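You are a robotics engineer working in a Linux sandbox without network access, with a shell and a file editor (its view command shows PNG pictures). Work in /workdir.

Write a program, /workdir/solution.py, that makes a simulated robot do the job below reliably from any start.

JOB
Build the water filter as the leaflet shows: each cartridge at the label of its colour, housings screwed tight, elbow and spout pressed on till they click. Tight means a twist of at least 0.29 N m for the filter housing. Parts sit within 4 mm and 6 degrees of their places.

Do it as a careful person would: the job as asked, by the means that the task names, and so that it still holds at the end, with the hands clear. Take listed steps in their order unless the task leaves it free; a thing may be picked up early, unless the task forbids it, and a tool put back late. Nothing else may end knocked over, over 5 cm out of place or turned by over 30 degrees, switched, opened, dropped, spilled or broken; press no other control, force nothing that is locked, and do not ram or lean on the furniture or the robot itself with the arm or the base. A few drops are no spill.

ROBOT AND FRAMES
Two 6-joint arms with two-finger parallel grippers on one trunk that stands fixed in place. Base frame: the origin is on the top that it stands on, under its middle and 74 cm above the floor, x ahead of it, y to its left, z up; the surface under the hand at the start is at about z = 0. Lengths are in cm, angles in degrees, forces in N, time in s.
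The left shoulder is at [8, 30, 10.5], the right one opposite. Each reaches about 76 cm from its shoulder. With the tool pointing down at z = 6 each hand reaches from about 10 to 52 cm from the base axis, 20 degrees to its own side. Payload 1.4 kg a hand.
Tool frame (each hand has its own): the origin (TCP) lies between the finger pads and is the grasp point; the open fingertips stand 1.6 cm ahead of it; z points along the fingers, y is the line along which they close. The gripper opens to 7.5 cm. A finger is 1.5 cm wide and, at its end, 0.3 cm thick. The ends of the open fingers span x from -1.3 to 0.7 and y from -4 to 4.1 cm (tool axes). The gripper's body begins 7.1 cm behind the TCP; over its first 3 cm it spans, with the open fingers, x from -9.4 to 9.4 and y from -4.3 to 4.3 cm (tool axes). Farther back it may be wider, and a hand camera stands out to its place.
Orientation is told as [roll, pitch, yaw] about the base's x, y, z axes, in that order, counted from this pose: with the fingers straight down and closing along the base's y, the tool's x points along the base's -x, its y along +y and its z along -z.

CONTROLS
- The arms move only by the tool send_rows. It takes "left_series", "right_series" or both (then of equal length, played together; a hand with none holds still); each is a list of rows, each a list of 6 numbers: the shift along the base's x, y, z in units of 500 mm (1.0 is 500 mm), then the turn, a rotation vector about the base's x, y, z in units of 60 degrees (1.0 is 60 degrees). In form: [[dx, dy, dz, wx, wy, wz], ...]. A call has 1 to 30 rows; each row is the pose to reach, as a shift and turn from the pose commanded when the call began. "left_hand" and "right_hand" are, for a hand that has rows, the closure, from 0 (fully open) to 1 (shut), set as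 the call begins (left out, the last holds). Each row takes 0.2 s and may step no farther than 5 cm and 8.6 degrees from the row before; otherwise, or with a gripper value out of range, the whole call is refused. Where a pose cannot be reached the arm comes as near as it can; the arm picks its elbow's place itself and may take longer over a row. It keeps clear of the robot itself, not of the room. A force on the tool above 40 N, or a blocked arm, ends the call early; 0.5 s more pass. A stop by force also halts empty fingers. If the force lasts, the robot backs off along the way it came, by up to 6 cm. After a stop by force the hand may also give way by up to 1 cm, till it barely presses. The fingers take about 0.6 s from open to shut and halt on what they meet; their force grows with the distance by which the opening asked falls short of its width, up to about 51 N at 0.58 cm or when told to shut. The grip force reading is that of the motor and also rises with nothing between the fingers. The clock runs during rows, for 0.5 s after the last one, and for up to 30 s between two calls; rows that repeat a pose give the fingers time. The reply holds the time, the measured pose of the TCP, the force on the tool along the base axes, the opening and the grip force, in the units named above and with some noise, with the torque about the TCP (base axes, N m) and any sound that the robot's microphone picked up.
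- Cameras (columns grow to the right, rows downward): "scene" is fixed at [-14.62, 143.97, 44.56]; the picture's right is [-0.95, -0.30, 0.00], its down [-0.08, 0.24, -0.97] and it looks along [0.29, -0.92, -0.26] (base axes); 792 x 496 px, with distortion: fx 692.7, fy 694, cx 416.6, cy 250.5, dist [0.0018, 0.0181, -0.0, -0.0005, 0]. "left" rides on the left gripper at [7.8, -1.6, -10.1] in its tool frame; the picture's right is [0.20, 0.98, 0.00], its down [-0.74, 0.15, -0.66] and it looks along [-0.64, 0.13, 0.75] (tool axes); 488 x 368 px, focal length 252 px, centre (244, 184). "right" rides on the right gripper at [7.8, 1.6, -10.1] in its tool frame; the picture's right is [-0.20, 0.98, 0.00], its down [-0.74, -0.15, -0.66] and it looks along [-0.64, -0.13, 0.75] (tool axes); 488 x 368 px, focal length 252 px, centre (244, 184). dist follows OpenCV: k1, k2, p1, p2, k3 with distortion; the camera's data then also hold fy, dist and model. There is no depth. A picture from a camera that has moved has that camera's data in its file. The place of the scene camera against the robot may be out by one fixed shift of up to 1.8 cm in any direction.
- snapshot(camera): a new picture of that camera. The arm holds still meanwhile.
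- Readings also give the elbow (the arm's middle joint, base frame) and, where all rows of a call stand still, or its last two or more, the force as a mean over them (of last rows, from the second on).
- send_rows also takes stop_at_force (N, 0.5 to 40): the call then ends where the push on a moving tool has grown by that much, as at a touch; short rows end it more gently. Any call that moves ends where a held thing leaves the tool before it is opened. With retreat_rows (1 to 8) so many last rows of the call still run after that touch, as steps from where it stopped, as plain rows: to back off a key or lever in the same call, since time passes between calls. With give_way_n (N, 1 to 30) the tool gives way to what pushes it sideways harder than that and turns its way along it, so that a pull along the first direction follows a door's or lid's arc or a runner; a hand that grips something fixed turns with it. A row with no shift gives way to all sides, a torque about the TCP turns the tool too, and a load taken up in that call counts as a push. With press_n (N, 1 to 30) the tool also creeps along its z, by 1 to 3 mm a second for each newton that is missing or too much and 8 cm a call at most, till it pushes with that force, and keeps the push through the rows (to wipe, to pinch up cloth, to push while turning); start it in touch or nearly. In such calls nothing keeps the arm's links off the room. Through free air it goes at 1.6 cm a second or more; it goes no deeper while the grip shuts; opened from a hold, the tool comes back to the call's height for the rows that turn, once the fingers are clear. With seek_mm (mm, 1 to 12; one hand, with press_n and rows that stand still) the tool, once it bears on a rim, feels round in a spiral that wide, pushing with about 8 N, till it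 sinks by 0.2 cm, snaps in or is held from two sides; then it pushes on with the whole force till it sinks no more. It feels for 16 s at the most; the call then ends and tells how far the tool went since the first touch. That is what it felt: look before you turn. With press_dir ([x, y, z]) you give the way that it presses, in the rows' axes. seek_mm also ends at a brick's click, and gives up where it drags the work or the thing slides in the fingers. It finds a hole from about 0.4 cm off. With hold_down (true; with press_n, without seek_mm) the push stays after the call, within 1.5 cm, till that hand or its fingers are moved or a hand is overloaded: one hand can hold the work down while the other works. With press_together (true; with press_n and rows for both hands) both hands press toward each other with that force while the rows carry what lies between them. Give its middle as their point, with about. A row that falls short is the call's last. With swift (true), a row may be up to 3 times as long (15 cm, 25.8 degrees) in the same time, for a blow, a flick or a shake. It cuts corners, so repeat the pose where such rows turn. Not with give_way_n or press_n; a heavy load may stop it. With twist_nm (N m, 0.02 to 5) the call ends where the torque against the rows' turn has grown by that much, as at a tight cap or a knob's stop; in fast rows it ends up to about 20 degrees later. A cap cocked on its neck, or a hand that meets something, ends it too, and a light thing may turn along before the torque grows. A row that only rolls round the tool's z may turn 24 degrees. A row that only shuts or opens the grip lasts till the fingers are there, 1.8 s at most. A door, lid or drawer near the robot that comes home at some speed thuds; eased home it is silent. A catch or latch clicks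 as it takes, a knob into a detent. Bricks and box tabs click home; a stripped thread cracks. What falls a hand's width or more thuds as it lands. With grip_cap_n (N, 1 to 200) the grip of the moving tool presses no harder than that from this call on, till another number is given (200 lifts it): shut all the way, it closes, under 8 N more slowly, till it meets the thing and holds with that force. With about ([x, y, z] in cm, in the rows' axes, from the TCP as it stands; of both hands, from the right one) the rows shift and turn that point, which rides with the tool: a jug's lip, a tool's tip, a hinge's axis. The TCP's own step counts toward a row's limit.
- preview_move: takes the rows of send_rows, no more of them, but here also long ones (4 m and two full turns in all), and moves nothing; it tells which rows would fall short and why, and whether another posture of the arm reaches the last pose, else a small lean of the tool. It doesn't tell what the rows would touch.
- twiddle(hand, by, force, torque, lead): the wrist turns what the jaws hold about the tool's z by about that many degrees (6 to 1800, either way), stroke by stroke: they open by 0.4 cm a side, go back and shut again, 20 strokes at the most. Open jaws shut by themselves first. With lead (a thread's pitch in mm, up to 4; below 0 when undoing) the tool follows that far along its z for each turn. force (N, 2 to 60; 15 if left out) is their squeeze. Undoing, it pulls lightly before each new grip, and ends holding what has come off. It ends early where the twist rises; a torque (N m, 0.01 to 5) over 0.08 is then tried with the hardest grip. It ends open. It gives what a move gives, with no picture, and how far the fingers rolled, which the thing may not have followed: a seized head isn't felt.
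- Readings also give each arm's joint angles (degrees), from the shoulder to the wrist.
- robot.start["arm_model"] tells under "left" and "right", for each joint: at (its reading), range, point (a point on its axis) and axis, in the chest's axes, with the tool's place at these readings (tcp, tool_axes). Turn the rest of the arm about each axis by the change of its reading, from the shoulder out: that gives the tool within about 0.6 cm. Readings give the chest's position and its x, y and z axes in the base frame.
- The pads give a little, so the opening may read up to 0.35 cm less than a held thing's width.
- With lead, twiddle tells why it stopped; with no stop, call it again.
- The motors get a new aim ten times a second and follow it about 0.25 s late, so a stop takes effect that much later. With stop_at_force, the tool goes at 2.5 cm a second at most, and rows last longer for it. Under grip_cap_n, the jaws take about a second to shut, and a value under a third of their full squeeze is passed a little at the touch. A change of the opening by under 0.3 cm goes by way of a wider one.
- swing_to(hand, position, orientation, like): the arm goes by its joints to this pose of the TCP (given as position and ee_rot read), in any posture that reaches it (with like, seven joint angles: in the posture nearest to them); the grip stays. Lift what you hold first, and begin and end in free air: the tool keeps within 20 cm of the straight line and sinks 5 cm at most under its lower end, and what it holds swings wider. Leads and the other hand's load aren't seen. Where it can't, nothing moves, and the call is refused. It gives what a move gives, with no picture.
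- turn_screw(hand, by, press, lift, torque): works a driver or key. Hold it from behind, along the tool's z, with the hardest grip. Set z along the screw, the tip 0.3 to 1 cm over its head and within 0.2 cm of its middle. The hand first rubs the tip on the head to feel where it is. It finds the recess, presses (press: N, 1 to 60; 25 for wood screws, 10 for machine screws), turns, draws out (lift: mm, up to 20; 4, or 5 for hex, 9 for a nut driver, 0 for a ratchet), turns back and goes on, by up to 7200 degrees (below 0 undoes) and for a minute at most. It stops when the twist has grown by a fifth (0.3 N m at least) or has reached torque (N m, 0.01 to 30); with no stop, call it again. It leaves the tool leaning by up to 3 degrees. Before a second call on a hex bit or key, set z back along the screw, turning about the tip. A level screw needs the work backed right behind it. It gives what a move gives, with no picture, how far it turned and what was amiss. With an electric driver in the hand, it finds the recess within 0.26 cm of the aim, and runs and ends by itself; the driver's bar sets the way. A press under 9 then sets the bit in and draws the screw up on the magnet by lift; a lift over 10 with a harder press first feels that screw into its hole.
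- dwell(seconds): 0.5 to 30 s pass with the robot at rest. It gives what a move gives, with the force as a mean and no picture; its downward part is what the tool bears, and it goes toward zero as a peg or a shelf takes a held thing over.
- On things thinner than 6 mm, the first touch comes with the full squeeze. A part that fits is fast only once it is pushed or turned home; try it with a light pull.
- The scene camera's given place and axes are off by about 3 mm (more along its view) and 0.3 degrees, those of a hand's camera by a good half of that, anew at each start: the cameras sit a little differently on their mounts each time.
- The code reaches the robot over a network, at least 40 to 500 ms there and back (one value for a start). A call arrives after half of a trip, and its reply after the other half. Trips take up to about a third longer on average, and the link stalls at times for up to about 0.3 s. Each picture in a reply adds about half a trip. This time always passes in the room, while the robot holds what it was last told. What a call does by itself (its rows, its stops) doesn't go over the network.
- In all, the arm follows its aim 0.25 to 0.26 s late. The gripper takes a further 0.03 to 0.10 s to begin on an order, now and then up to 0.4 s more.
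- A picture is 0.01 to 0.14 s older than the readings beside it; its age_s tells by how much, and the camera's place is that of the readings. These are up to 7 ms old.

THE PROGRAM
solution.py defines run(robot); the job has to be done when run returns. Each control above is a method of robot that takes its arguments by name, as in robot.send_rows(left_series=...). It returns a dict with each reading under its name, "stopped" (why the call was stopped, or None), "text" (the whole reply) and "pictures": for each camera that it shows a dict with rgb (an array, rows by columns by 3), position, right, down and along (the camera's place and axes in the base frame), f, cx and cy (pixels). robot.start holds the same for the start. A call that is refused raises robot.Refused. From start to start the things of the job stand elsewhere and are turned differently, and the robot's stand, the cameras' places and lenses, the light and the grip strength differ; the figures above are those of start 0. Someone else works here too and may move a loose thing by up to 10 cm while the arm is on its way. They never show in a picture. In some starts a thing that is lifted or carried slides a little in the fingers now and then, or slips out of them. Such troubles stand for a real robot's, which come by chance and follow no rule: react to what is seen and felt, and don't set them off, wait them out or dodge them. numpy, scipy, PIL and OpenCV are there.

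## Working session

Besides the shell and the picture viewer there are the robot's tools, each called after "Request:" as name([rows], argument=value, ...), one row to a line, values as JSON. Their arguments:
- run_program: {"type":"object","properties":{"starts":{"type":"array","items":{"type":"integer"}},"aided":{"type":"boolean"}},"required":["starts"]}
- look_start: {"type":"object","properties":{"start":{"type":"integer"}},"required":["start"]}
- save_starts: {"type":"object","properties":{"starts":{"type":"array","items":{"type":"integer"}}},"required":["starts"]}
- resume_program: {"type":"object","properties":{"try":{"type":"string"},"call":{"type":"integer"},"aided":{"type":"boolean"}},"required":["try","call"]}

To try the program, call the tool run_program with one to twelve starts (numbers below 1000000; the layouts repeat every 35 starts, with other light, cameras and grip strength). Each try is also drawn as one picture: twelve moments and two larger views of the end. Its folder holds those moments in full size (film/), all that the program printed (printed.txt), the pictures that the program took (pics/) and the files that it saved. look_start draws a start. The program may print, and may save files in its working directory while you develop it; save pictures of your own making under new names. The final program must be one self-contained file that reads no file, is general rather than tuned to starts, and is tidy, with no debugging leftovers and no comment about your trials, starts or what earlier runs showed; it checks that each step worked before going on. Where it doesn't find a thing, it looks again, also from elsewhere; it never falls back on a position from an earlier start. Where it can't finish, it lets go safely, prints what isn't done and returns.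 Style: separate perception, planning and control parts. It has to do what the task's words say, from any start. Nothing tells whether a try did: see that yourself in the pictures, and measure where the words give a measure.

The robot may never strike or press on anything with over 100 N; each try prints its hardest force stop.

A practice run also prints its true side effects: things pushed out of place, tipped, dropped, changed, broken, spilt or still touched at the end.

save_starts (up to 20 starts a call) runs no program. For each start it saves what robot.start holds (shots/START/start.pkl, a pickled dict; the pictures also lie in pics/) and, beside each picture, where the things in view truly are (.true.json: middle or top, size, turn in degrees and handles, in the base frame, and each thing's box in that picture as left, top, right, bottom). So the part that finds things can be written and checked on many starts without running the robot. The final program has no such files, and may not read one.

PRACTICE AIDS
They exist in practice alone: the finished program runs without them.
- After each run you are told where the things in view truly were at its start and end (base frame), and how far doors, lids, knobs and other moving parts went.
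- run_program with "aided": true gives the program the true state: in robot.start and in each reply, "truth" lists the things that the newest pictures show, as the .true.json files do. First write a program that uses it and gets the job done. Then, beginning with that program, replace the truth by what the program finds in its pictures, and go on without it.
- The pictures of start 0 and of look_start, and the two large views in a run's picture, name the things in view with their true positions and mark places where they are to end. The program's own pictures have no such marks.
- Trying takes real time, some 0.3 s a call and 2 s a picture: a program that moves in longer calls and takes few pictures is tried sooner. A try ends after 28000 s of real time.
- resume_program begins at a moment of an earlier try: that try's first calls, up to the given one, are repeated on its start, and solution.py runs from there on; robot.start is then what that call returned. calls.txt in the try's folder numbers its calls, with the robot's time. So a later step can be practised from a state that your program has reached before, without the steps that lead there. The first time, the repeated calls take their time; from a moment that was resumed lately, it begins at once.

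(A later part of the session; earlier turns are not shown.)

```bash
cd /workdir && cat src/c2_atlas.py src/d_parts.py src/e_world.py src/f_detect.py src/g_track.py
```

```text
from c_vision import *
# ======================================================================================
# Perception 2: the arms' errors and the places of things, reckoned together from all sightings
# ======================================================================================


@dataclass(eq=False)
class Landmark:
    """A body for as long as it lies still, and the pose that it is expected to rest in."""
    pose: np.ndarray
    expected: np.ndarray
    stiffness: np.ndarray

    def __post_init__(self):
        self.covariance = inverse(self.stiffness)


@dataclass
class Sighting:
    landmark: Landmark
    arm: Arm
    joints: np.ndarray
    in_hand: np.ndarray  # the body's pose in the tool frame
    weight: np.ndarray


class Atlas:
    PLAY = np.array([0.06, 0.06, 0.06, 0.15, 0.15, 0.15])  # what no model of an arm explains

    def __init__(self, arms):
        self.arms = arms
        self.sightings = []

    def note(self, landmark, view, fit):
        in_hand = view.arm.mount @ inverse(view.pose) @ fit.pose
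        play = step_of(inverse(in_hand) @ nudge(np.diag(self.PLAY)) @ in_hand)
        weight = fit.information @ inverse(np.eye(6) + play.T @ play @ fit.information)
        self.sightings.append(Sighting(landmark, view.arm, view.joints, in_hand, weight))

    def adjust(self, tolerances=(3, 3)):
        """Gauss-Newton rounds over all errors and landmarks; a sighting beyond the tolerance counts less."""
        arms = self.arms
        marks = list(dict.fromkeys(sighting.landmark for sighting in self.sightings))
        size = len(Arm.ERROR_SPREAD)
        slots = {arm: size * i + np.arange(size) for i, arm in enumerate(arms)}
        slots.update({mark: size * len(arms) + 6 * i + np.arange(6) for i, mark in enumerate(marks)})
        total = size * len(arms) + 6 * len(marks)
        for tolerance in tolerances:
            matrix, pull = np.zeros((total, total)), np.zeros(total)

            def add(slot, slopes, weight, miss):
                matrix[np.ix_(slot, slot)] += slopes @ weight @ slopes.T
                pull[slot] += slopes @ weight @ miss

            for mark in marks:
                add(slots[mark], np.eye(6), mark.stiffness, step_of(inverse(mark.expected) @ mark.pose))
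            for arm in arms:
                add(slots[arm], np.eye(size), np.diag(Arm.ERROR_SPREAD ** -2), arm.errors)
                for sighting, miss, slopes in self.misses(arm):
                    weight = sighting.weight / (1 + miss @ sighting.weight @ miss / (6 * tolerance ** 2)) ** 2
                    add(np.append(slots[arm], slots[sighting.landmark]), np.vstack([slopes, np.eye(6)]), weight, miss)
            step = -np.linalg.solve(matrix, pull)
            for arm in arms:
                arm.errors = arm.errors + step[slots[arm]]
            for mark in marks:
                mark.pose = mark.pose @ nudge(step[slots[mark]])
                mark.covariance = inverse(matrix[np.ix_(slots[mark], slots[mark])])

    def misses(self, arm):
        """For each sighting by this arm: the step from it to its landmark, and how that changes with each error."""
        own = [sighting for sighting in self.sightings if sighting.arm is arm]
        if not own:
            return []
        trials = arm.errors + 0.01 * np.eye(len(arm.errors) + 1)[:, 1:]
        seen = arm.tool(np.array([s.joints for s in own]), trials[:, None]) @ np.array([s.in_hand for s in own])
        apart = inverse(seen) @ np.array([s.landmark.pose for s in own])
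        steps = step_of(apart.reshape(-1, 4, 4)).reshape(len(trials), len(own), 6)
        return zip(own, steps[0], np.swapaxes(steps[1:] - steps[0], 0, 1) / 0.01)
from c2_atlas import *
# ======================================================================================
# The things of the job. A part's frame lies in the middle of its foot, with z up its axis.
# ======================================================================================


@dataclass(eq=False)
class Kind:
    name: str
    radius: float
    height: float
    contours: list
    solids: list
    round: bool = True
    may_lie: bool = False
    squeezed: float = 1.0  # the least share of its width that it keeps between the fingers

    def held_contours(self, opening):
        share = np.clip((opening + 0.12) / (2 * self.radius), self.squeezed, 1)
        return self.contours if share == 1 else [Squeezed(c, share, c.contrast) for c in self.contours]


BOARD_TOP, REST_TOP = 0.7, 1.42
SEAL_RESTS, WASHER_RESTS = grid((-10.0, -0.5, 9.0), [23.5]), grid([9.5], (-7.5, 0.0, 7.5))
BOSSES, BOSS_TOP, SPIGOT_TOP = (-8.4, 0.0, 8.4), 1.72, 3.65
INLET, OUTLET, PORT_TOP, STEM_TOP = -14.3, 14.3, 0.22, 1.9
MANIFOLD_DEPTH = 3.2


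def board_kind():
    """The drying board with its rests for seals and washers; its frame lies on the table under its middle."""
    corners = rounded_rectangle(15.5, 41.0, 2.0, BOARD_TOP)
    order = cv2.convexHull(corners[:, :2].astype(np.float32), returnPoints=False)[:, 0]
    solids = [block([-15.5, -41, -2], [15.5, 41, BOARD_TOP], 2.0)]
    for rests, half in ((SEAL_RESTS, 3.4), (WASHER_RESTS, 1.8)):
        solids += [block([x - half, y - 0.6, -2], [x + half, y + 0.6, REST_TOP]) for x, y in rests]
    border = Border(polyline(corners[np.append(order, order[0])], 0.7), BLUER, 0.3)
    return Kind("board", 41.0, BOARD_TOP, [border], solids, round=False)


def manifold_kind():
    """Its frame lies in the middle of its top face; x runs from IN to OUT, and the labels lie toward -y."""
    body = []
    for inset, z in ((0.27, 0), (0.08, -0.08), (0, -0.27), (0, -2.8)):
        body += [rounded_rectangle(16.5 - inset, 5.2 - inset, 1.8 - inset, z),
                 grid(np.linspace(-14, 14, 15), (inset - 5.2, 5.2 - inset), [z])]
    bosses = [lathe([(2.38, 0), (2.38, 1.57), (2.23, BOSS_TOP)], (x, 0)) for x in BOSSES]
    pegs = [lathe([(0.535, BOSS_TOP), (0.535, 3.41), (0.33, 3.62)], (x, 0)) for x in BOSSES]
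    pegs += [lathe([(0.455, PORT_TOP), (0.455, 1.74), (0.335, 1.89)], (x, 0)) for x in (INLET, OUTLET)]
    ports = [lathe([(1.2, 0), (1.2, PORT_TOP)], (x, 0)) for x in (INLET, OUTLET)]
    labels = [grid((x - 3.37, x + 3.37), (-4.68, -3.32), [0.02]) for x in BOSSES]
    upright = tuple(bosses + pegs)
    contours = [Silhouette(np.vstack(body), LIGHTER, 0.5, upright)]
    contours += [Silhouette(c, DARKER, 1.0, tuple(u for u in upright if u is not c)) for c in bosses + ports]
    contours += [Silhouette(c, contrast, 1.0, upright) for c, contrast in zip(labels, (YELLOWER, DARKER, YELLOWER))]
    contours += [Silhouette(c, None, 0.4) for c in pegs]
    solids = [block([-16.5, -5.2, -MANIFOLD_DEPTH], [16.5, 5.2, 0], 1.8)]
    solids += [post(2.38, 0, BOSS_TOP, x) for x in BOSSES] + [post(0.54, 0, SPIGOT_TOP, x) for x in BOSSES]
    solids += [post(0.46, 0, STEM_TOP, x) for x in (INLET, OUTLET)]
    return Kind("manifold", 17.0, SPIGOT_TOP, contours, solids, round=False)


def seal_kind():
    ring = circle(2.7, 0.25, count=10)
    return Kind("seal", 2.9, 0.5, [Tube(circle(2.645, 0.25), 0.26, DARKER)],
                [rod(a, b, 0.3) for a, b in zip(ring, np.roll(ring, 1, 0))], squeezed=0.5)


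def washer_kind():
    contours = [Silhouette(lathe([(1.26, 0), (1.39, 0.13), (1.39, 0.33), (1.26, 0.46)]), REDDER),
                Rim(0.62, 0.43, (-1, 0), (1, 0), REDDER, 0.3)]
    return Kind("washer", 1.4, 0.45, contours, [post(1.4, 0, 0.45)])


def cartridge_kind(colour, contrast):
    contours = [Silhouette(lathe([(1.84, 0), (1.9, 0.06), (1.9, 7.94), (1.84, 8)]))]
    for end, out in ((0.0, -1), (8.0, 1)):
        contours += [Rim(1.9, end - 0.74 * out, (0, out), (1, 0), contrast),
                     Rim(1.84, end, (1, 0), (0, out), contrast, 0.5), Rim(0.64, end, (1, 0), (0, out), DARKER, 0.3)]
    return Kind(f"{colour} cartridge", 1.9, 8.0, contours, [post(1.9, 0, 8)], may_lie=True)


def cap_kind():
    return Kind("cap", 2.3, 1.8, [Silhouette(lathe([(2.275, 0.04), (2.275, 1.24), (1.85, 1.72)]), GREENER)],
                [post(2.3, 0, 1.8)])


def housing_kind():
    contours = [Silhouette(lathe([(2.8, 0), (2.8, 1.35), (2.85, 8.89), (2.85, 10.73), (2.6, 11.3)])),
                Rim(2.8, 0, (1, -1), (1, 0), BLUER), Rim(2.8, 1.35, (0, 1), (1, 0), BLUER),
                Rim(2.85, 8.89, (0, -1), (1, 0), BLUER), Rim(2.85, 10.73, (0, 1), (1, 0), BLUER)]
    return Kind("housing", 2.85, 11.4, contours, [post(2.85, 0, 11.4)], may_lie=True)


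def elbow_kind():
    """Its side port points along -x."""
    sideways = shift([0, 0, 2.35]) @ turn(Y, -90)
    flange, body = lathe([(1.17, 0.1), (1.17, 0.5)]), lathe([(0.96, 0.5), (0.96, 3.0), (0.57, 3.38)])
    port = carry(sideways, lathe([(0.77, 0.5), (0.77, 2.05)]))
    collet = carry(sideways, lathe([(0.61, 2.05), (0.61, 2.31)]))
    contours = [Silhouette(flange, LIGHTER, 0.5, (body, port, collet)),
                Silhouette(body, LIGHTER, 1.0, (flange, port, collet)),
                Silhouette(port, LIGHTER, 1.0, (flange, body, collet)), Silhouette(collet, BLUER, 0.6, (body,))]
    return Kind("elbow", 1.2, 3.4, contours, [post(1.15, 0, 3.4), rod([0, 0, 2.35], [-2.3, 0, 2.35], 0.8)], round=False)


def spout_kind():
    """Its neck bends toward -y."""
    bend = np.radians(np.linspace(0, 180, 13))
    arch = np.column_stack([0 * bend, 2.8 * (np.cos(bend) - 1), 9.45 + 2.8 * np.sin(bend)])
    knots = np.vstack([[0, 0, 4.2], arch, [0, -5.6, 8.0]])
    flange, hub = lathe([(1.91, 0), (1.91, 0.08), (1.25, 0.9)]), lathe([(1.25, 0.9), (1.25, 2.75), (0.62, 3.62)])
    contours = [Tube(polyline(knots, 0.4), 0.39), Silhouette(flange, None, 1.0, (hub,)),
                Silhouette(hub, None, 0.5, (flange, lathe([(0.4, 3), (0.4, 10)])))]
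    bones = np.vstack([[0, 0, 3], arch[::4], [0, -5.6, 7.7]])
    solids = [post(1.9, 0, 0.9), post(1.3, 0, 3.6)] + [rod(a, b, 0.7) for a, b in itertools.pairwise(bones)]
    return Kind("spout", 1.9, 12.7, contours, solids, round=False)


BOARD, MANIFOLD, SEAL, WASHER = board_kind(), manifold_kind(), seal_kind(), washer_kind()
CAP, HOUSING, ELBOW, SPOUT = cap_kind(), housing_kind(), elbow_kind(), spout_kind()
CARTRIDGES = (cartridge_kind("cream", YELLOWER), cartridge_kind("black", DARKER), cartridge_kind("orange", YELLOWER))


@dataclass(eq=False)
class Step:
    """A part's seat on the manifold, and how far above it the part begins to slide on."""
    kind: Kind
    seat: np.ndarray
    entry: float


def leaflet_steps():
    cartridge_foot = BOSS_TOP + WASHER.height
    rows = [(SEAL, x, 0.0, BOSS_TOP) for x in BOSSES]
    rows += [(WASHER, x, BOSS_TOP, SPIGOT_TOP) for x in BOSSES]
    rows += [(kind, x, cartridge_foot, SPIGOT_TOP) for kind, x in zip(CARTRIDGES, BOSSES)]
    rows += [(CAP, x, 9.0, cartridge_foot + 8.0) for x in BOSSES]
    rows += [(HOUSING, x, 0.4, 10.8) for x in BOSSES]
    rows += [(ELBOW, INLET, PORT_TOP, STEM_TOP), (SPOUT, OUTLET, PORT_TOP, STEM_TOP)]
    return [Step(kind, shift([x, 0, z]), top - z) for kind, x, z, top in rows]
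from d_parts import *
# ======================================================================================
# Perception 3: what is known of the workplace
# ======================================================================================


class Setback(Exception):
    """Something didn't go as planned."""


@dataclass(eq=False)
class Thing:
    """A thing and what it rests on: a landmark of its own, the manifold or an arm."""
    kind: Kind
    host: object
    seat: np.ndarray = field(default_factory=lambda: np.eye(4))

    @property
    def pose(self):
        return self.host.pose @ self.seat

    @property
    def middle(self):
        return place_of(self.pose @ shift(Z * self.kind.height / 2))

    def solids(self):
        pose = self.pose
        return [solid.moved(pose) for solid in self.kind.solids]

    def rest_on(self, host, pose):
        self.host, self.seat = host, inverse(host.pose) @ pose


def leash(kind, pose, spread):
    """A tether that also keeps a round thing from spinning, which no picture would show."""
    return tether(pose, spread) + np.diag([0, 0, 0, 0, 0, 100.0 * kind.round])


class World:
    def __init__(self, arms):
        self.arms = arms
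        self.atlas = Atlas(arms)
        self.board = None
        self.manifold = None
        self.things = []

    def load(self, arm):
        return next((thing for thing in self.things if thing.host is arm), None)

    def loose(self, kind=None):
        return [thing for thing in self.things
                if isinstance(thing.host, Landmark) and thing is not self.manifold and kind in (None, thing.kind)]

    def furniture(self):
        """The table, the two walls and the leaflet on its stand, which lie round the board, and the robot's stand."""
        leaflet = block([-1, -27, 0], [8, 27, 33]).moved(shift([19, 0, 0]) @ turn(Y, 29))
        room = [block([-200, -200, -20], [200, 200, 0]), block([37.5, -200, 0], [80, 200, 200]),
                block([-200, -100, 0], [200, -58.5, 200]), block([-200, 60, 0], [200, 200, 5]), leaflet]
        return [solid.moved(self.board.pose) for solid in room] + self.board.solids() + stand_solids(self.arms)

    def floor(self, points):
        """The height of the table, the board or one of its rests under each point."""
        heights = np.zeros(points.shape[:-1])
        for solid, top in zip(self.board.solids(), [BOARD_TOP] + 6 * [REST_TOP]):
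            heights[solid.distance(points * [1, 1, 0]) < 0] = top
        return heights

    def landmark(self, kind, pose):
        """A landmark for a thing seen at this pose. On even ground its height and tilt are known beforehand."""
        if kind.may_lie and abs(pose[2, 2]) < 0.6:
            level = about(place_of(pose), swing(axis_of(pose), axis_of(pose) * [1, 1, 0])) @ pose
            feet, rise = grid([0], [0], np.linspace(-0.5, kind.height + 0.5, 12)), kind.radius
        else:
            level = about(place_of(pose), swing(axis_of(pose), Z)) @ pose
            feet, rise = circle(kind.radius + 0.3, 0), 0.0
            if kind is MANIFOLD:
                feet, rise = grid((-16, 16), (-5, 5), [0]), MANIFOLD_DEPTH
            elif self.floor(place_of(pose)) == REST_TOP:
                feet = circle(0.2, 0)
        heights = self.floor(carry(level, feet))
        if np.ptp(heights) > 0:
            return Landmark(pose, pose, leash(kind, pose, [2, 2, 0.4, 8, 8, 20]))
        level[2, 3] = heights[0] + rise
        return Landmark(pose, level, leash(kind, level, [2, 2, 0.04, 0.3, 0.3, 20]))

    def view(self, picture, arm=None):
        """The view of a picture just taken, with what the robot hides in it."""
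        view = View(picture, arm)
        others = [other for other in self.arms if other is not arm]
        solids = stand_solids(self.arms) + [solid for other in others for solid in other.solids()]
        view.blocked = view.cover([solid.cloud() for solid in solids + (arm.solids()[:1] if arm else [])])
        view.blocked |= view.cover([piece for each in self.arms for piece in each.gripper()], 5)
        return view

    def hidden(self, view, target):
        """The mask of what other things may hide of the target."""
        def covers(thing):
            if target in (self.manifold, self.board) or thing.host is view.arm:
                return True
            if target.host is view.arm or thing is target.host:
                return False
            if norm((thing.middle - target.middle)[:2]) < 1.5:
                return thing.kind is HOUSING or target.kind is not HOUSING and thing.middle[2] > target.middle[2]
            return norm((thing.middle - view.eye)[:2]) < norm((target.middle - view.eye)[:2])

        return view.cover([solid.cloud() for thing in self.things if thing is not target and covers(thing)
                           for solid in thing.solids()], 3)
from e_world import *
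# ======================================================================================
# Perception 4: finding things
# ======================================================================================


def find_board(view):
    """The drying board in a picture of the scene camera, by its border and the rings on its rests; or None."""
    rings = [Silhouette(circle(2.9, REST_TOP + 0.2, at), DARKER, 0.5) for at in SEAL_RESTS]
    rings += [Silhouette(circle(1.4, REST_TOP + 0.2, at), REDDER) for at in WASHER_RESTS]
    candidates = shift(grid(np.arange(20, 50, 0.6), np.arange(-45, 45, 0.6), [0]))
    merit = np.zeros(len(candidates))
    for y in (-30, 0, 30):
        near = np.abs(candidates[:, 1, 3] - y) <= 15
        merit[near] = sum(rank_poses(view, contours, shift([35, y, 0]), candidates[near], whole=True)
                          for contours in (BOARD.contours, rings))
    pose = candidates[merit.argmax()]
    fit = fit_body([view], BOARD.contours + rings, pose, tether(pose, [1, 1, 0.5, 0.1, 0.1, 0.2]))
    if fit.support < 0.2:
        return None
    pose = shift(place_of(fit.pose) * [1, 1, 0])
    return Thing(BOARD, Landmark(pose, pose, tether(pose, [1.5, 1.5, 0.02, 0.02, 0.02, 0.3])))


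def calibrate_on_board(world, views):
    """Find the arms' errors from how the board's border lies in the hands' pictures."""
    board, atlas = world.board, world.atlas
    for arm in world.arms:
        own = [view for view in views if view.arm is arm]
        rng = np.random.default_rng(0)
        mean, spread = arm.errors, Arm.ERROR_SPREAD
        for blur in (9, 7, 5, 4, 3):
            trials = mean + spread * rng.standard_normal((500, len(mean)))
            merit = sum(rank_poses(view, BOARD.contours, board.pose, blur=blur, whole=True,
                                   candidates=view.pose @ inverse(arm.tool(view.joints, trials) @ arm.mount) @ board.pose)
                        for view in own)
            best = trials[np.argsort(-merit)[:25]]
            mean, spread = best.mean(0), best.std(0)
        arm.errors = mean
    earlier = list(atlas.sightings)
    for reach in (10, 7, 5, 3):
        atlas.sightings = list(earlier)
        for view in views:
            view.refresh()
            fit = fit_body([view], BOARD.contours, board.pose, tether(board.pose, np.full(6, 0.1 * reach)),
                           reaches=(reach, 0.7 * reach))
            if fit.count > 5:
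                atlas.note(board.host, view, fit)
        atlas.adjust((10, 4, 2))
    for view in views:
        view.refresh()
from f_detect import *
# ======================================================================================
# Perception 5: following known things from picture to picture
# ======================================================================================


def convincing(fit, kind):
    return fit.support > 0.5 and fit.count > (60 if kind is MANIFOLD else 10)


def refit(world, view, thing, pose, stiffness, wander):
    """Fit a thing near a pose; if that fails, also from the best-looking places up to 'wander' away."""
    contours = thing.kind.held_contours(thing.host.opening) if isinstance(thing.host, Arm) else thing.kind.contours
    hidden = world.hidden(view, thing)
    fit = fit_body([view], contours, pose, stiffness, [hidden])
    if fit.traces and fit.support < 0.7 and wander:
        steps = np.linspace(-wander, wander, 15)
        candidates = shift(grid(steps, steps, [0])) @ pose
        for i in np.argsort(-rank_poses(view, contours, pose, candidates, hidden))[:2]:
            other = fit_body([view], contours, candidates[i], stiffness, [hidden])
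            if other.count > 1.15 * fit.count:
                fit = other
    return fit


def sight(world, view, thing):
    """Look for a resting thing near its known place. If it is seen, its pose becomes the one that this view tells."""
    mark = thing.host
    view.refresh()
    doubt = mark.covariance + inverse(leash(thing.kind, mark.pose, [0.25, 0.25, 0.12, 0.3, 0.3, 0.5]))
    fit = refit(world, view, thing, mark.pose, inverse(doubt), 1.5)
    if not convincing(fit, thing.kind):
        return None
    step = step_of(inverse(mark.pose) @ fit.pose)
    if step @ inverse(doubt) @ step > 5:
        mark = world.landmark(thing.kind, fit.pose)
    in_camera = inverse(view.pose) @ fit.pose
    world.atlas.note(mark, view, fit)
    world.atlas.adjust()
    view.refresh()
    thing.rest_on(mark, view.pose @ in_camera)
    return fit


def sight_held(world, view, thing):
    """Find how a thing sits in the fingers."""
    across = unit(np.cross(Y, axis_of(thing.seat)))
    grip = frame(across, np.cross(axis_of(thing.seat), across), axis_of(thing.seat), [0, 0, 0])
    stiffness = leash(thing.kind, inverse(grip) @ thing.seat, [0.3, 0.25, 0.08, 1.0, 2.0, 3.0])
    view.refresh()
    fit = refit(world, view, thing, thing.pose, stiffness, 1.0)
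    if not convincing(fit, thing.kind):
        return None
    thing.rest_on(view.arm, fit.pose)
    return fit


def chart(world, views, things):
    """Add what the views show of these resting things to the atlas."""
    earlier = list(world.atlas.sightings)
    for reaches in ((6, 4, 3), (3, 2)):
        world.atlas.sightings = list(earlier)
        for view, thing in itertools.product(views, things):
            mark = thing.host
            if norm(thing.middle - view.eye) > 55 or view.depth(thing.middle) < 5:
                continue
            if thing.kind is not MANIFOLD and not view.shows(view.project(thing.middle)):
                continue
            doubt = mark.covariance + inverse(leash(thing.kind, mark.pose, [0.3, 0.3, 0.2, 0.5, 0.5, 0.5]))
            fit = fit_body([view], thing.kind.contours, mark.pose, inverse(doubt), [world.hidden(view, thing)],
                           reaches=reaches)
            if convincing(fit, thing.kind):
                world.atlas.note(mark, view, fit)
        world.atlas.adjust((8, 4, 2, 2))
        for view in views:
            view.refresh()
```

```bash
cd /workdir && cat src/h_plan.py src/i_control.py
```

```text
from g_track import *
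# ======================================================================================
# Planning
# ======================================================================================

PARKED = np.array([0.0, -55.0, 110.0, 84.0, 0.0, 0.0])


@dataclass
class Grasp:
    pose: np.ndarray  # of the tool, in the part's frame
    width: float
    cost: float
    standoff: float = 5.0  # the fingers come in along their own direction from so far away
    drop: float = 0.0  # fingertips that reach below the part have to let it go so far above its seat

    @property
    def opening(self):
        return min(self.width + 1.6, FULL_OPENING - 0.1)


def pinch(height, tilt, pad, azimuth=0.0, aside=(0.0, 0.0)):
    """The tool pose that puts a point between the pads (tool x, z) on the part's axis, the tool leaning by 'tilt'."""
    return shift([*aside, height]) @ turn(Z, azimuth) @ turn(Y, -tilt) @ DOWN @ shift([-pad[0], 0, -pad[1]])


def tip_grasps(width, middle, lowest, tilts, cost=0.0):
    """Grasps of a flat part at height 'middle', in which the fingertips reach down to 'lowest'."""
    grasps = []
    for tilt in tilts:
        beyond = (middle - lowest - 0.3 * np.sin(np.radians(abs(tilt)))) / np.cos(np.radians(tilt))
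        pad = (0.35 * np.sign(tilt), 1.6 - beyond)
        grasps.append(Grasp(pinch(middle, tilt, pad), width, cost + abs(tilt) / 15, drop=max(0.0, 0.1 - lowest)))
    return grasps


GRASPS = {
    SEAL: tip_grasps(5.8, 0.25, -0.3, (0, 10, 20, 30, 40)) + tip_grasps(5.8, 0.25, 0.05, [0], 8),
    WASHER: tip_grasps(2.8, 0.22, -0.3, (0, 10, 20, 30, 40)) + tip_grasps(2.8, 0.22, 0.05, [0], 8),
    CAP: tip_grasps(4.6, 0.9, 0.25, (0, 10, 20, 30, 40, 50)),
    HOUSING: [Grasp(pinch(height, tilt, (-0.3, 0.2)), 5.65, tilt / 25 + (9.8 - height) / 2, 5.5)
              for height, tilt in grid((9.8, 7.0), (0, 15, 25, 35, 45, 55, 65)) if height > 9 or tilt > 40],
    ELBOW: [Grasp(pinch(2.1, tilt, (0, 0.6), azimuth), 1.9, abs(tilt) / 30)
            for tilt, azimuth in grid((-30, -20, -10, 0, 15, 30, 40, 50), (0, 180))],
    SPOUT: [Grasp(pinch(10.2, tilt, (-0.2, 0.2), azimuth, (0, -0.2)), 0.8, abs(tilt) / 30)
            for tilt, azimuth in grid((-30, -15, 0, 15, 30, 45), (-90, 90))]}
GRASPS.update({kind: [Grasp(pinch(height, tilt, (-0.3, 0.2)), 3.8, tilt / 15 + (6.5 - height) / 2)
                      for height, tilt in grid((6.5, 5.0), (0, 10, 20, 30, 40, 50, 60, 70)) if height > 6 or tilt > 35]
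               for kind in CARTRIDGES})


@dataclass
class Move:
    """An arm, its grasp, and the part's pose where it is taken and where it is left."""
    arm: Arm
    grasp: Grasp
    source: np.ndarray
    target: np.ndarray
    cost: float


def joint_distance(a, b):
    return norm((a - b) * [1, 1, 0.8, 0.5, 0.5, 0.4])


class Planner:
    def __init__(self, world):
        self.world = world
        self.rng = np.random.default_rng(0)
        self.uncharted = [block([-200, -200, 0], [200, 200, 14.5])]

    def obstacles(self, arm, ignore=None, alone=False):
        """All that an arm must keep off; 'alone' counts on the other arm to make way."""
        solids = self.world.furniture() + self.uncharted
        for thing in self.world.things:
            if thing is not ignore and thing.host is not arm:
                solids += thing.solids()
        for other in self.world.arms:
            if other is not arm and not alone:
                solids += other.solids() + [block([-9.4, -6, -9], [1, 6, 1.6]).moved(other.pose)]
        return solids

    def hand_balls(self, arm, opening):
        """The gripper and what it holds."""
        load = self.world.load(arm)
        clouds = [solid.moved(load.seat).cloud()[::3] for solid in load.kind.solids] if load else []
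        return np.vstack([gripper_balls(opening)] + [np.insert(cloud, 3, 0.2, 1) for cloud in clouds])

    @staticmethod
    def gaps(arm, joints, hand, solids, far=3.0):
        """For each posture and each ball of the arm: its distance from the nearest solid, up to 'far'."""
        centres, radii = arm.balls(joints, hand)
        points, sizes = centres.reshape(-1, 3), np.tile(radii, len(joints))
        low, high = (points.T - sizes - far).copy(), (points.T + sizes + far).copy()
        gaps = np.full(len(points), far)
        for solid in solids:
            middle, extent = place_of(solid.pose), np.abs(solid.pose[:3, :3]) @ solid.half
            near = np.flatnonzero(((low < (middle + extent)[:, None]) & (high > (middle - extent)[:, None])).all(0))
            if len(near):
                gaps[near] = np.minimum(gaps[near], solid.distance(points[near]) - sizes[near])
        return gaps.reshape(len(joints), len(radii)), radii

    def posture_costs(self, arm, tools, hand, solids):
        """The cost of each series of tool poses (series x poses); infinite if one is out of reach or not clear."""
        joints = arm.reach(tools)
        slack = arm.slack(joints).min(1)
        costs = np.full(len(tools), np.inf)
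        able = np.flatnonzero(slack > 0)
        if len(able):
            gaps, radii = self.gaps(arm, joints[able].reshape(-1, 6), hand, solids)
            gaps = gaps.reshape(len(able), -1, len(radii)).min(1)
            tight = np.clip(1 - gaps / (0.3 + 0.5 * radii), 0, 1)[:, radii > 0.5].max(1)
            first = joints[able, 0]
            stretch = np.maximum(0, 60 - first[:, 2]) / 20 + (first[:, 5] / 110) ** 2 + (first[:, 4] / 60) ** 2
            costs[able] = np.where(gaps.min(1) > 0, 3 * tight + stretch + np.maximum(0, 1 - slack[able] / 3), np.inf)
        return costs

    def options(self, thing, poses, rise, leaving=False):
        """For each arm and grasp: the cost of holding the thing at the best of some poses, and that pose."""
        options = {}
        for arm in self.world.arms:
            solids = self.obstacles(arm, thing, alone=True)
            for i, grasp in enumerate(GRASPS[thing.kind]):
                tools = shift(Z * grasp.drop * leaving) @ poses @ grasp.pose
                ways = np.stack([tools, tools @ shift(-Z * grasp.standoff / 2), tools @ shift(-Z * grasp.standoff),
                                 shift(Z * rise / 2) @ tools, shift(Z * rise) @ tools], 1)
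                shut = grasp.width * (1 if leaving else thing.kind.squeezed)
                hand = np.vstack([gripper_balls(grasp.opening), gripper_balls(shut)])
                costs = self.posture_costs(arm, ways, hand, solids) + 4 * np.abs(tools[:, 2, 1])
                options[arm, i] = costs.min(), poses[costs.argmin()]
        return options

    @staticmethod
    def alike(kind, pose):
        """The poses in which a part would look and serve the same."""
        if not kind.round:
            return pose[None]
        poses = pose @ turn(Z, np.arange(0, 360, 15) + heading(pose[2]))
        if kind in CARTRIDGES and abs(pose[2, 2]) < 0.6:
            poses = np.vstack([poses, poses @ about(Z * kind.height / 2, turn(X, 180))])
        return poses

    @staticmethod
    def best_move(kind, sources, targets):
        moves = [Move(arm, GRASPS[kind][i], source, targets[arm, i][1], cost + targets[arm, i][0] + GRASPS[kind][i].cost)
                 for (arm, i), (cost, source) in sources.items()]
        return min(moves, key=lambda move: move.cost)

    def transfer(self, thing, step):
        """The best way to take a thing straight to its seat."""
        sources = self.options(thing, self.alike(thing.kind, thing.pose), 2.5)
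        targets = self.options(thing, self.alike(thing.kind, self.world.manifold.pose @ step.seat), step.entry + 2, True)
        return self.best_move(thing.kind, sources, targets)

    def free_spots(self, thing, count):
        """Places on even ground, clear of other things and in easy reach, where a thing can be put down."""
        world = self.world
        points = np.vstack([thing.middle * [1, 1, 0], grid(np.arange(16, 52, 3), np.arange(-54, 55, 3), [0])])
        ground = world.floor(points[:, None] + lathe([(thing.kind.radius + 1, 0), (thing.kind.radius / 2, 0)]))
        points[:, 2] = ground[:, 0]
        solids = [solid for other in world.things if other is not thing for solid in other.solids()]
        room = np.min([solid.distance(points + 2 * Z) for solid in solids + stand_solids(world.arms)], 0)
        room -= thing.kind.radius
        ranges = np.sort([norm((points - arm.base)[:, :2]) for arm in world.arms], 0)
        costs = np.maximum(8 - room, 0) + np.abs(ranges[0] - 28) / 4 + ranges[1] / 15 + norm(points - thing.middle) / 20
        costs[(room < 2.5) | (np.ptp(ground, axis=1) > 0)] = np.inf
        spots = []
        while len(spots) < count and np.isfinite(costs.min()):
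            spots.append(points[costs.argmin()])
            costs[norm(points - spots[-1]) < 9] = np.inf
        return spots

    def detour(self, thing, step):
        """The best way to put a thing down so that it can then be taken to its seat."""
        kind = thing.kind
        sources = self.options(thing, self.alike(kind, thing.pose), 2.5)
        targets = self.options(thing, self.alike(kind, self.world.manifold.pose @ step.seat), step.entry + 2, True)
        moves = []
        for spot in self.free_spots(thing, 6):
            for yaw in [0] if kind.round else range(0, 360, 45):
                between = self.options(thing, self.alike(kind, shift(spot) @ turn(Z, yaw)), 2.5, True)
                moves.append(self.best_move(kind, sources, between))
                moves[-1].cost += self.best_move(kind, between, targets).cost
        return min(moves, key=lambda move: move.cost)

    def strokes(self, housing):
        """An arm, a grasp, and the first and last angle of the longest easy clockwise stroke round a housing."""
        angles = np.arange(720, 0, -10.0)
        best = (np.inf,)
        for arm in self.world.arms:
            solids = self.obstacles(arm, housing, alone=True)
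            for grasp in GRASPS[HOUSING]:
                tools = housing.pose @ turn(Z, angles[:36]) @ grasp.pose
                ways = np.stack([tools, shift(Z * 0.5) @ tools, shift(-Z) @ tools], 1)
                costs = np.tile(self.posture_costs(arm, ways, gripper_balls(grasp.width + 1), solids), 2)
                doors = self.posture_costs(arm, tools[:, None] @ shift([-2 * Z, -4 * Z]), gripper_balls(7), solids)
                for length in range(3, 18):
                    spans = np.lib.stride_tricks.sliding_window_view([costs, np.tile(doors, 2)], length + 1, 1)
                    means = spans[0].mean(1) + spans[1].min(1)
                    first = means.argmin()
                    cost = means[first] + grasp.cost + 30 / length
                    if cost < best[0]:
                        best = (cost, arm, grasp, angles[first], angles[first + length], angles[first + spans[1, first].argmin()])
        if np.isinf(best[0]):
            raise Setback("no hand can turn the housing")
        return best[1:]

    def route(self, arm, goal, opening):
        """Postures that lead the arm to a goal: up, across and down."""
        solids, hand = self.obstacles(arm), self.hand_balls(arm, opening)

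        def room(joints):
            return np.where(arm.slack(joints) > -3, self.gaps(arm, joints, hand, solids)[0].min(1), -np.inf)

        def raised(joints):
            tool = arm.tool(joints)
            rise = min(17 - carry(tool, hand[:, :3])[:, 2].min(), norm(place_of(arm.pose - arm.tool(goal))[:2]))
            if rise < 1:
                return joints[None]
            way = arm.reach(shift(np.linspace(0, rise, 9)[:, None] * Z) @ tool)
            way[1:, 3] = np.minimum(way[1:, 3], Arm.HIGH[3] - 1)
            rooms = room(way)
            return way[:max(1, np.argmin(np.append(rooms >= min(rooms[0] - 0.1, 1.5), False)))]

        up, down = raised(arm.joints), raised(goal)[::-1]
        for margin, count in ((2.5, 60), (1.5, 120), (0.6, 250)):
            across = self.connect(arm, up[-1], down[0], room, margin, count)
            if across is not None:
                return np.vstack([up, across, down])
        raise Setback("no clear way for the arm")

    def connect(self, arm, start, goal, room, margin, count):
        """The shortest chain of random postures from start to goal that keeps a margin, or None."""
        ends = np.array([start, goal])
        end_rooms, end_places = room(ends), place_of(arm.tool(ends))

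        def free(joints):
            away = norm(place_of(arm.tool(joints))[:, None] - end_places)
            return room(joints) >= np.minimum(margin, (end_rooms - 0.3 + 0.06 * margin * away).min(1))

        if free(polyline(ends, 3.0)).all():
            return ends
        nodes = start + self.rng.uniform(-0.2, 1.2, (count, 1)).clip(0, 1) * (goal - start)
        nodes += self.rng.uniform(0.15, 1, (count, 1)) * self.rng.normal([0, -25, 5, 0, 0, 0], 20, (count, 6))
        nodes = nodes.clip(Arm.LOW, Arm.HIGH)
        nodes = np.vstack([ends, nodes[free(nodes)]])
        lengths = joint_distance(nodes[:, None], nodes) + 3
        checked = set()
        while len(checked) < 2 * count:
            previous = dijkstra(lengths, indices=1, return_predecessors=True)[1]
            if previous[0] < 0:
                break
            chain = [0]
            while chain[-1] != 1:
                chain.append(previous[chain[-1]])
            for edge in set(itertools.pairwise(chain)) - checked:
                checked.add(edge)
                if not free(polyline(nodes[list(edge)], 3.0)).all():
                    lengths[edge] = lengths[edge[::-1]] = np.inf
                    break
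            else:
                return nodes[chain]
        return None

    @staticmethod
    def visibility(view, joints, points, hidden=None):
        """How well the camera of a hand's view would show each point from each posture, from 0 to 1."""
        cameras = view.arm.tool(joints) @ view.arm.mount
        as_now = carry(view.pose @ inverse(cameras), points)
        return view.shows(view.project(as_now), hidden) * np.clip((62 - norm(as_now - view.eye)) / 30, 0, 1)

    def survey(self, views, count):
        """For the arm of each view, postures from which the hands' cameras together cover the table."""
        points = carry(self.world.board.pose, grid(np.arange(-36, 30, 4), np.arange(-48, 55, 4), [2.5]))
        points = points[np.min([solid.distance(points) for solid in self.world.furniture()], 0) > 1]
        postures = np.array([[yaw, shoulder, elbow, 84, lean, roll]
                             for yaw, lean, roll in grid(range(-84, 85, 14), (-20, 0, 20), range(-110, 111, 55))
                             for shoulder, elbow in ((-45, 120), (-25, 100), (-5, 85), (15, 62))])
        postures[:, 0] += self.rng.uniform(-5, 5)
        choices, chosen = {}, {view.arm: [] for view in views}
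        for view in views:
            solids = self.obstacles(view.arm, alone=True)
            clear = postures[self.gaps(view.arm, postures, gripper_balls(0), solids)[0].min(1) > 2.5]
            choices[view.arm] = clear, self.visibility(view, clear, points)
        wanted = np.ones(len(points))
        for _, (arm, (clear, quality)) in itertools.product(range(count), choices.items()):
            novelty = np.min([joint_distance(clear, other) / 50 for other in chosen[arm]] + [np.ones(len(clear))], 0)
            best = np.argmax(quality @ wanted * novelty)
            chosen[arm].append(clear[best])
            wanted *= 1 - 0.6 * quality[best]
        return {arm: min(itertools.permutations(stops),
                         key=lambda order: joint_distance(np.array(order), [arm.joints, *order[:-1]]).sum())
                for arm, stops in chosen.items()}
from h_plan import *
# ======================================================================================
# Control
# ======================================================================================


class Driver:
    """Sends the arms along postures and keeps their readings."""

    FRICTION_LAG = np.array([0.18, 0.4, 0.42, 0.28, 0.28, 0.25])  # by how much each joint trails its command

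    def __init__(self, robot, arms):
        self.robot = robot
        self.arms = arms
        self.reply = None
        self.read(robot.start)
        self.command = {arm: arm.read_pose(arm.joints) for arm in arms}
        self.lag = {arm: np.zeros(6) for arm in arms}
        self.droop = {arm: np.zeros(6) for arm in arms}

    def read(self, reply):
        self.reply = reply
        for arm in self.arms:
            pose = shift(reply[f"{arm.side}_position"])
            pose[:3, :3] = Rotation.from_euler("xyz", reply[f"{arm.side}_ee_rot"], degrees=True).as_matrix()
            arm.joints = arm.read_joints(pose @ DOWN)
            arm.opening = reply[f"{arm.side}_width"]

    def force(self, arm):
        return np.array(self.reply[f"{arm.side}_ft_force"])

    def torque(self, arm):
        return np.array(self.reply[f"{arm.side}_ft_torque"])

    def send(self, arm, poses, opening=None, **options):
        """One call that commands these poses. Tells why it stopped, or None."""
        start = self.command[arm]
        rows = np.hstack([place_of(poses - start) / 50, turn_of(poses @ inverse(start)) / 60])
        options[f"{arm.side}_series"] = rows.round(6).tolist()
        if opening is not None:
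            options[f"{arm.side}_hand"] = float(np.clip(1 - opening / FULL_OPENING, 0, 1))
        try:
            self.read(self.robot.send_rows(**options))
        except self.robot.Refused as refusal:
            raise Setback(f"a move was refused: {refusal}") from refusal
        self.command[arm] = poses[-1]
        if self.reply["stopped"] or "press_n" in options or "out of reach" in self.reply["text"]:
            self.command[arm] = arm.read_pose(arm.joints)
        return self.reply["stopped"]

    def lag_after(self, lag, change):
        full = self.FRICTION_LAG * np.sign(change)
        return full + (lag - full) * np.exp(-np.abs(change) / 0.15)

    def follow(self, arm, way, opening=None, pace=1.0, **options):
        """Go through postures, easing in and out, each joint commanded ahead by its lag and droop."""
        way = polyline(np.vstack([arm.joints, way]), 1.0)
        tools = arm.read_pose(way)
        effort = [norm(place_of(tools[1:] - tools[:-1])) / 4.0, np.abs(np.diff(way, axis=0)).max(1) / 8.0,
                  norm(turn_of(tools[1:] @ inverse(tools[:-1]))) / 7.0]
        effort = np.append(0, np.cumsum(np.max(effort, 0))) / pace
        count = int(effort[-1] + min(3.0, 2 + effort[-1]))
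        speeds = np.minimum(3, np.minimum(np.arange(count) + 1, count - np.arange(count)))
        rows = np.column_stack([np.interp(np.cumsum(speeds) / speeds.sum() * effort[-1], effort, j) for j in way.T])
        for chunk in np.array_split(rows, (count + 23) // 24):
            commands = []
            for row, change in zip(chunk, np.diff(chunk, axis=0, prepend=[arm.joints])):
                self.lag[arm] = self.lag_after(self.lag[arm], change)
                commands.append(row + self.lag[arm] + self.droop[arm])
            if self.send(arm, arm.read_pose(np.array(commands)), opening, **options):
                break
        return self.reply["stopped"]

    def travel(self, arm, way, opening=None, pace=1.0):
        """Follow postures through free air, and learn the arm's droop from where it comes to rest."""
        if self.follow(arm, way, opening, pace):
            raise Setback(f"the {arm.side} arm was stopped: {self.reply['stopped']}")
        miss = way[-1] - arm.joints
        self.droop[arm] = np.clip(self.droop[arm] + miss * np.clip(np.abs(miss).max() / 2, 0.25, 0.8), -2.5, 2.5)

    @staticmethod
    def line(arm, goal):
        """The postures on the straight way to a tool pose."""
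        way = arm.reach(blend(arm.pose, goal, np.linspace(0.1, 1, 10)))
        if arm.slack(way).min() < -6:
            raise Setback("a pose is out of reach")
        return way.clip(Arm.LOW - 1.2, Arm.HIGH + 1.2)

    def glide(self, arm, goal, opening=None, pace=0.5):
        self.travel(arm, self.line(arm, goal), opening, pace)

    def settle(self, arm, goal, tolerance=0.1, point=(0, 0, 0)):
        """Go to a tool pose, again and again till a point of the tool is within a tolerance; height counts half."""
        for _ in range(5):
            if norm((carry(arm.pose, [point]) - carry(goal, [point]))[0] * [1, 1, 0.5]) < tolerance:
                break
            self.glide(arm, goal, pace=0.3)

    def stay(self, arm, opening=None, rows=3, **options):
        """A call whose rows stand still."""
        return self.send(arm, np.tile(self.command[arm], (rows, 1, 1)), opening, **options)
```

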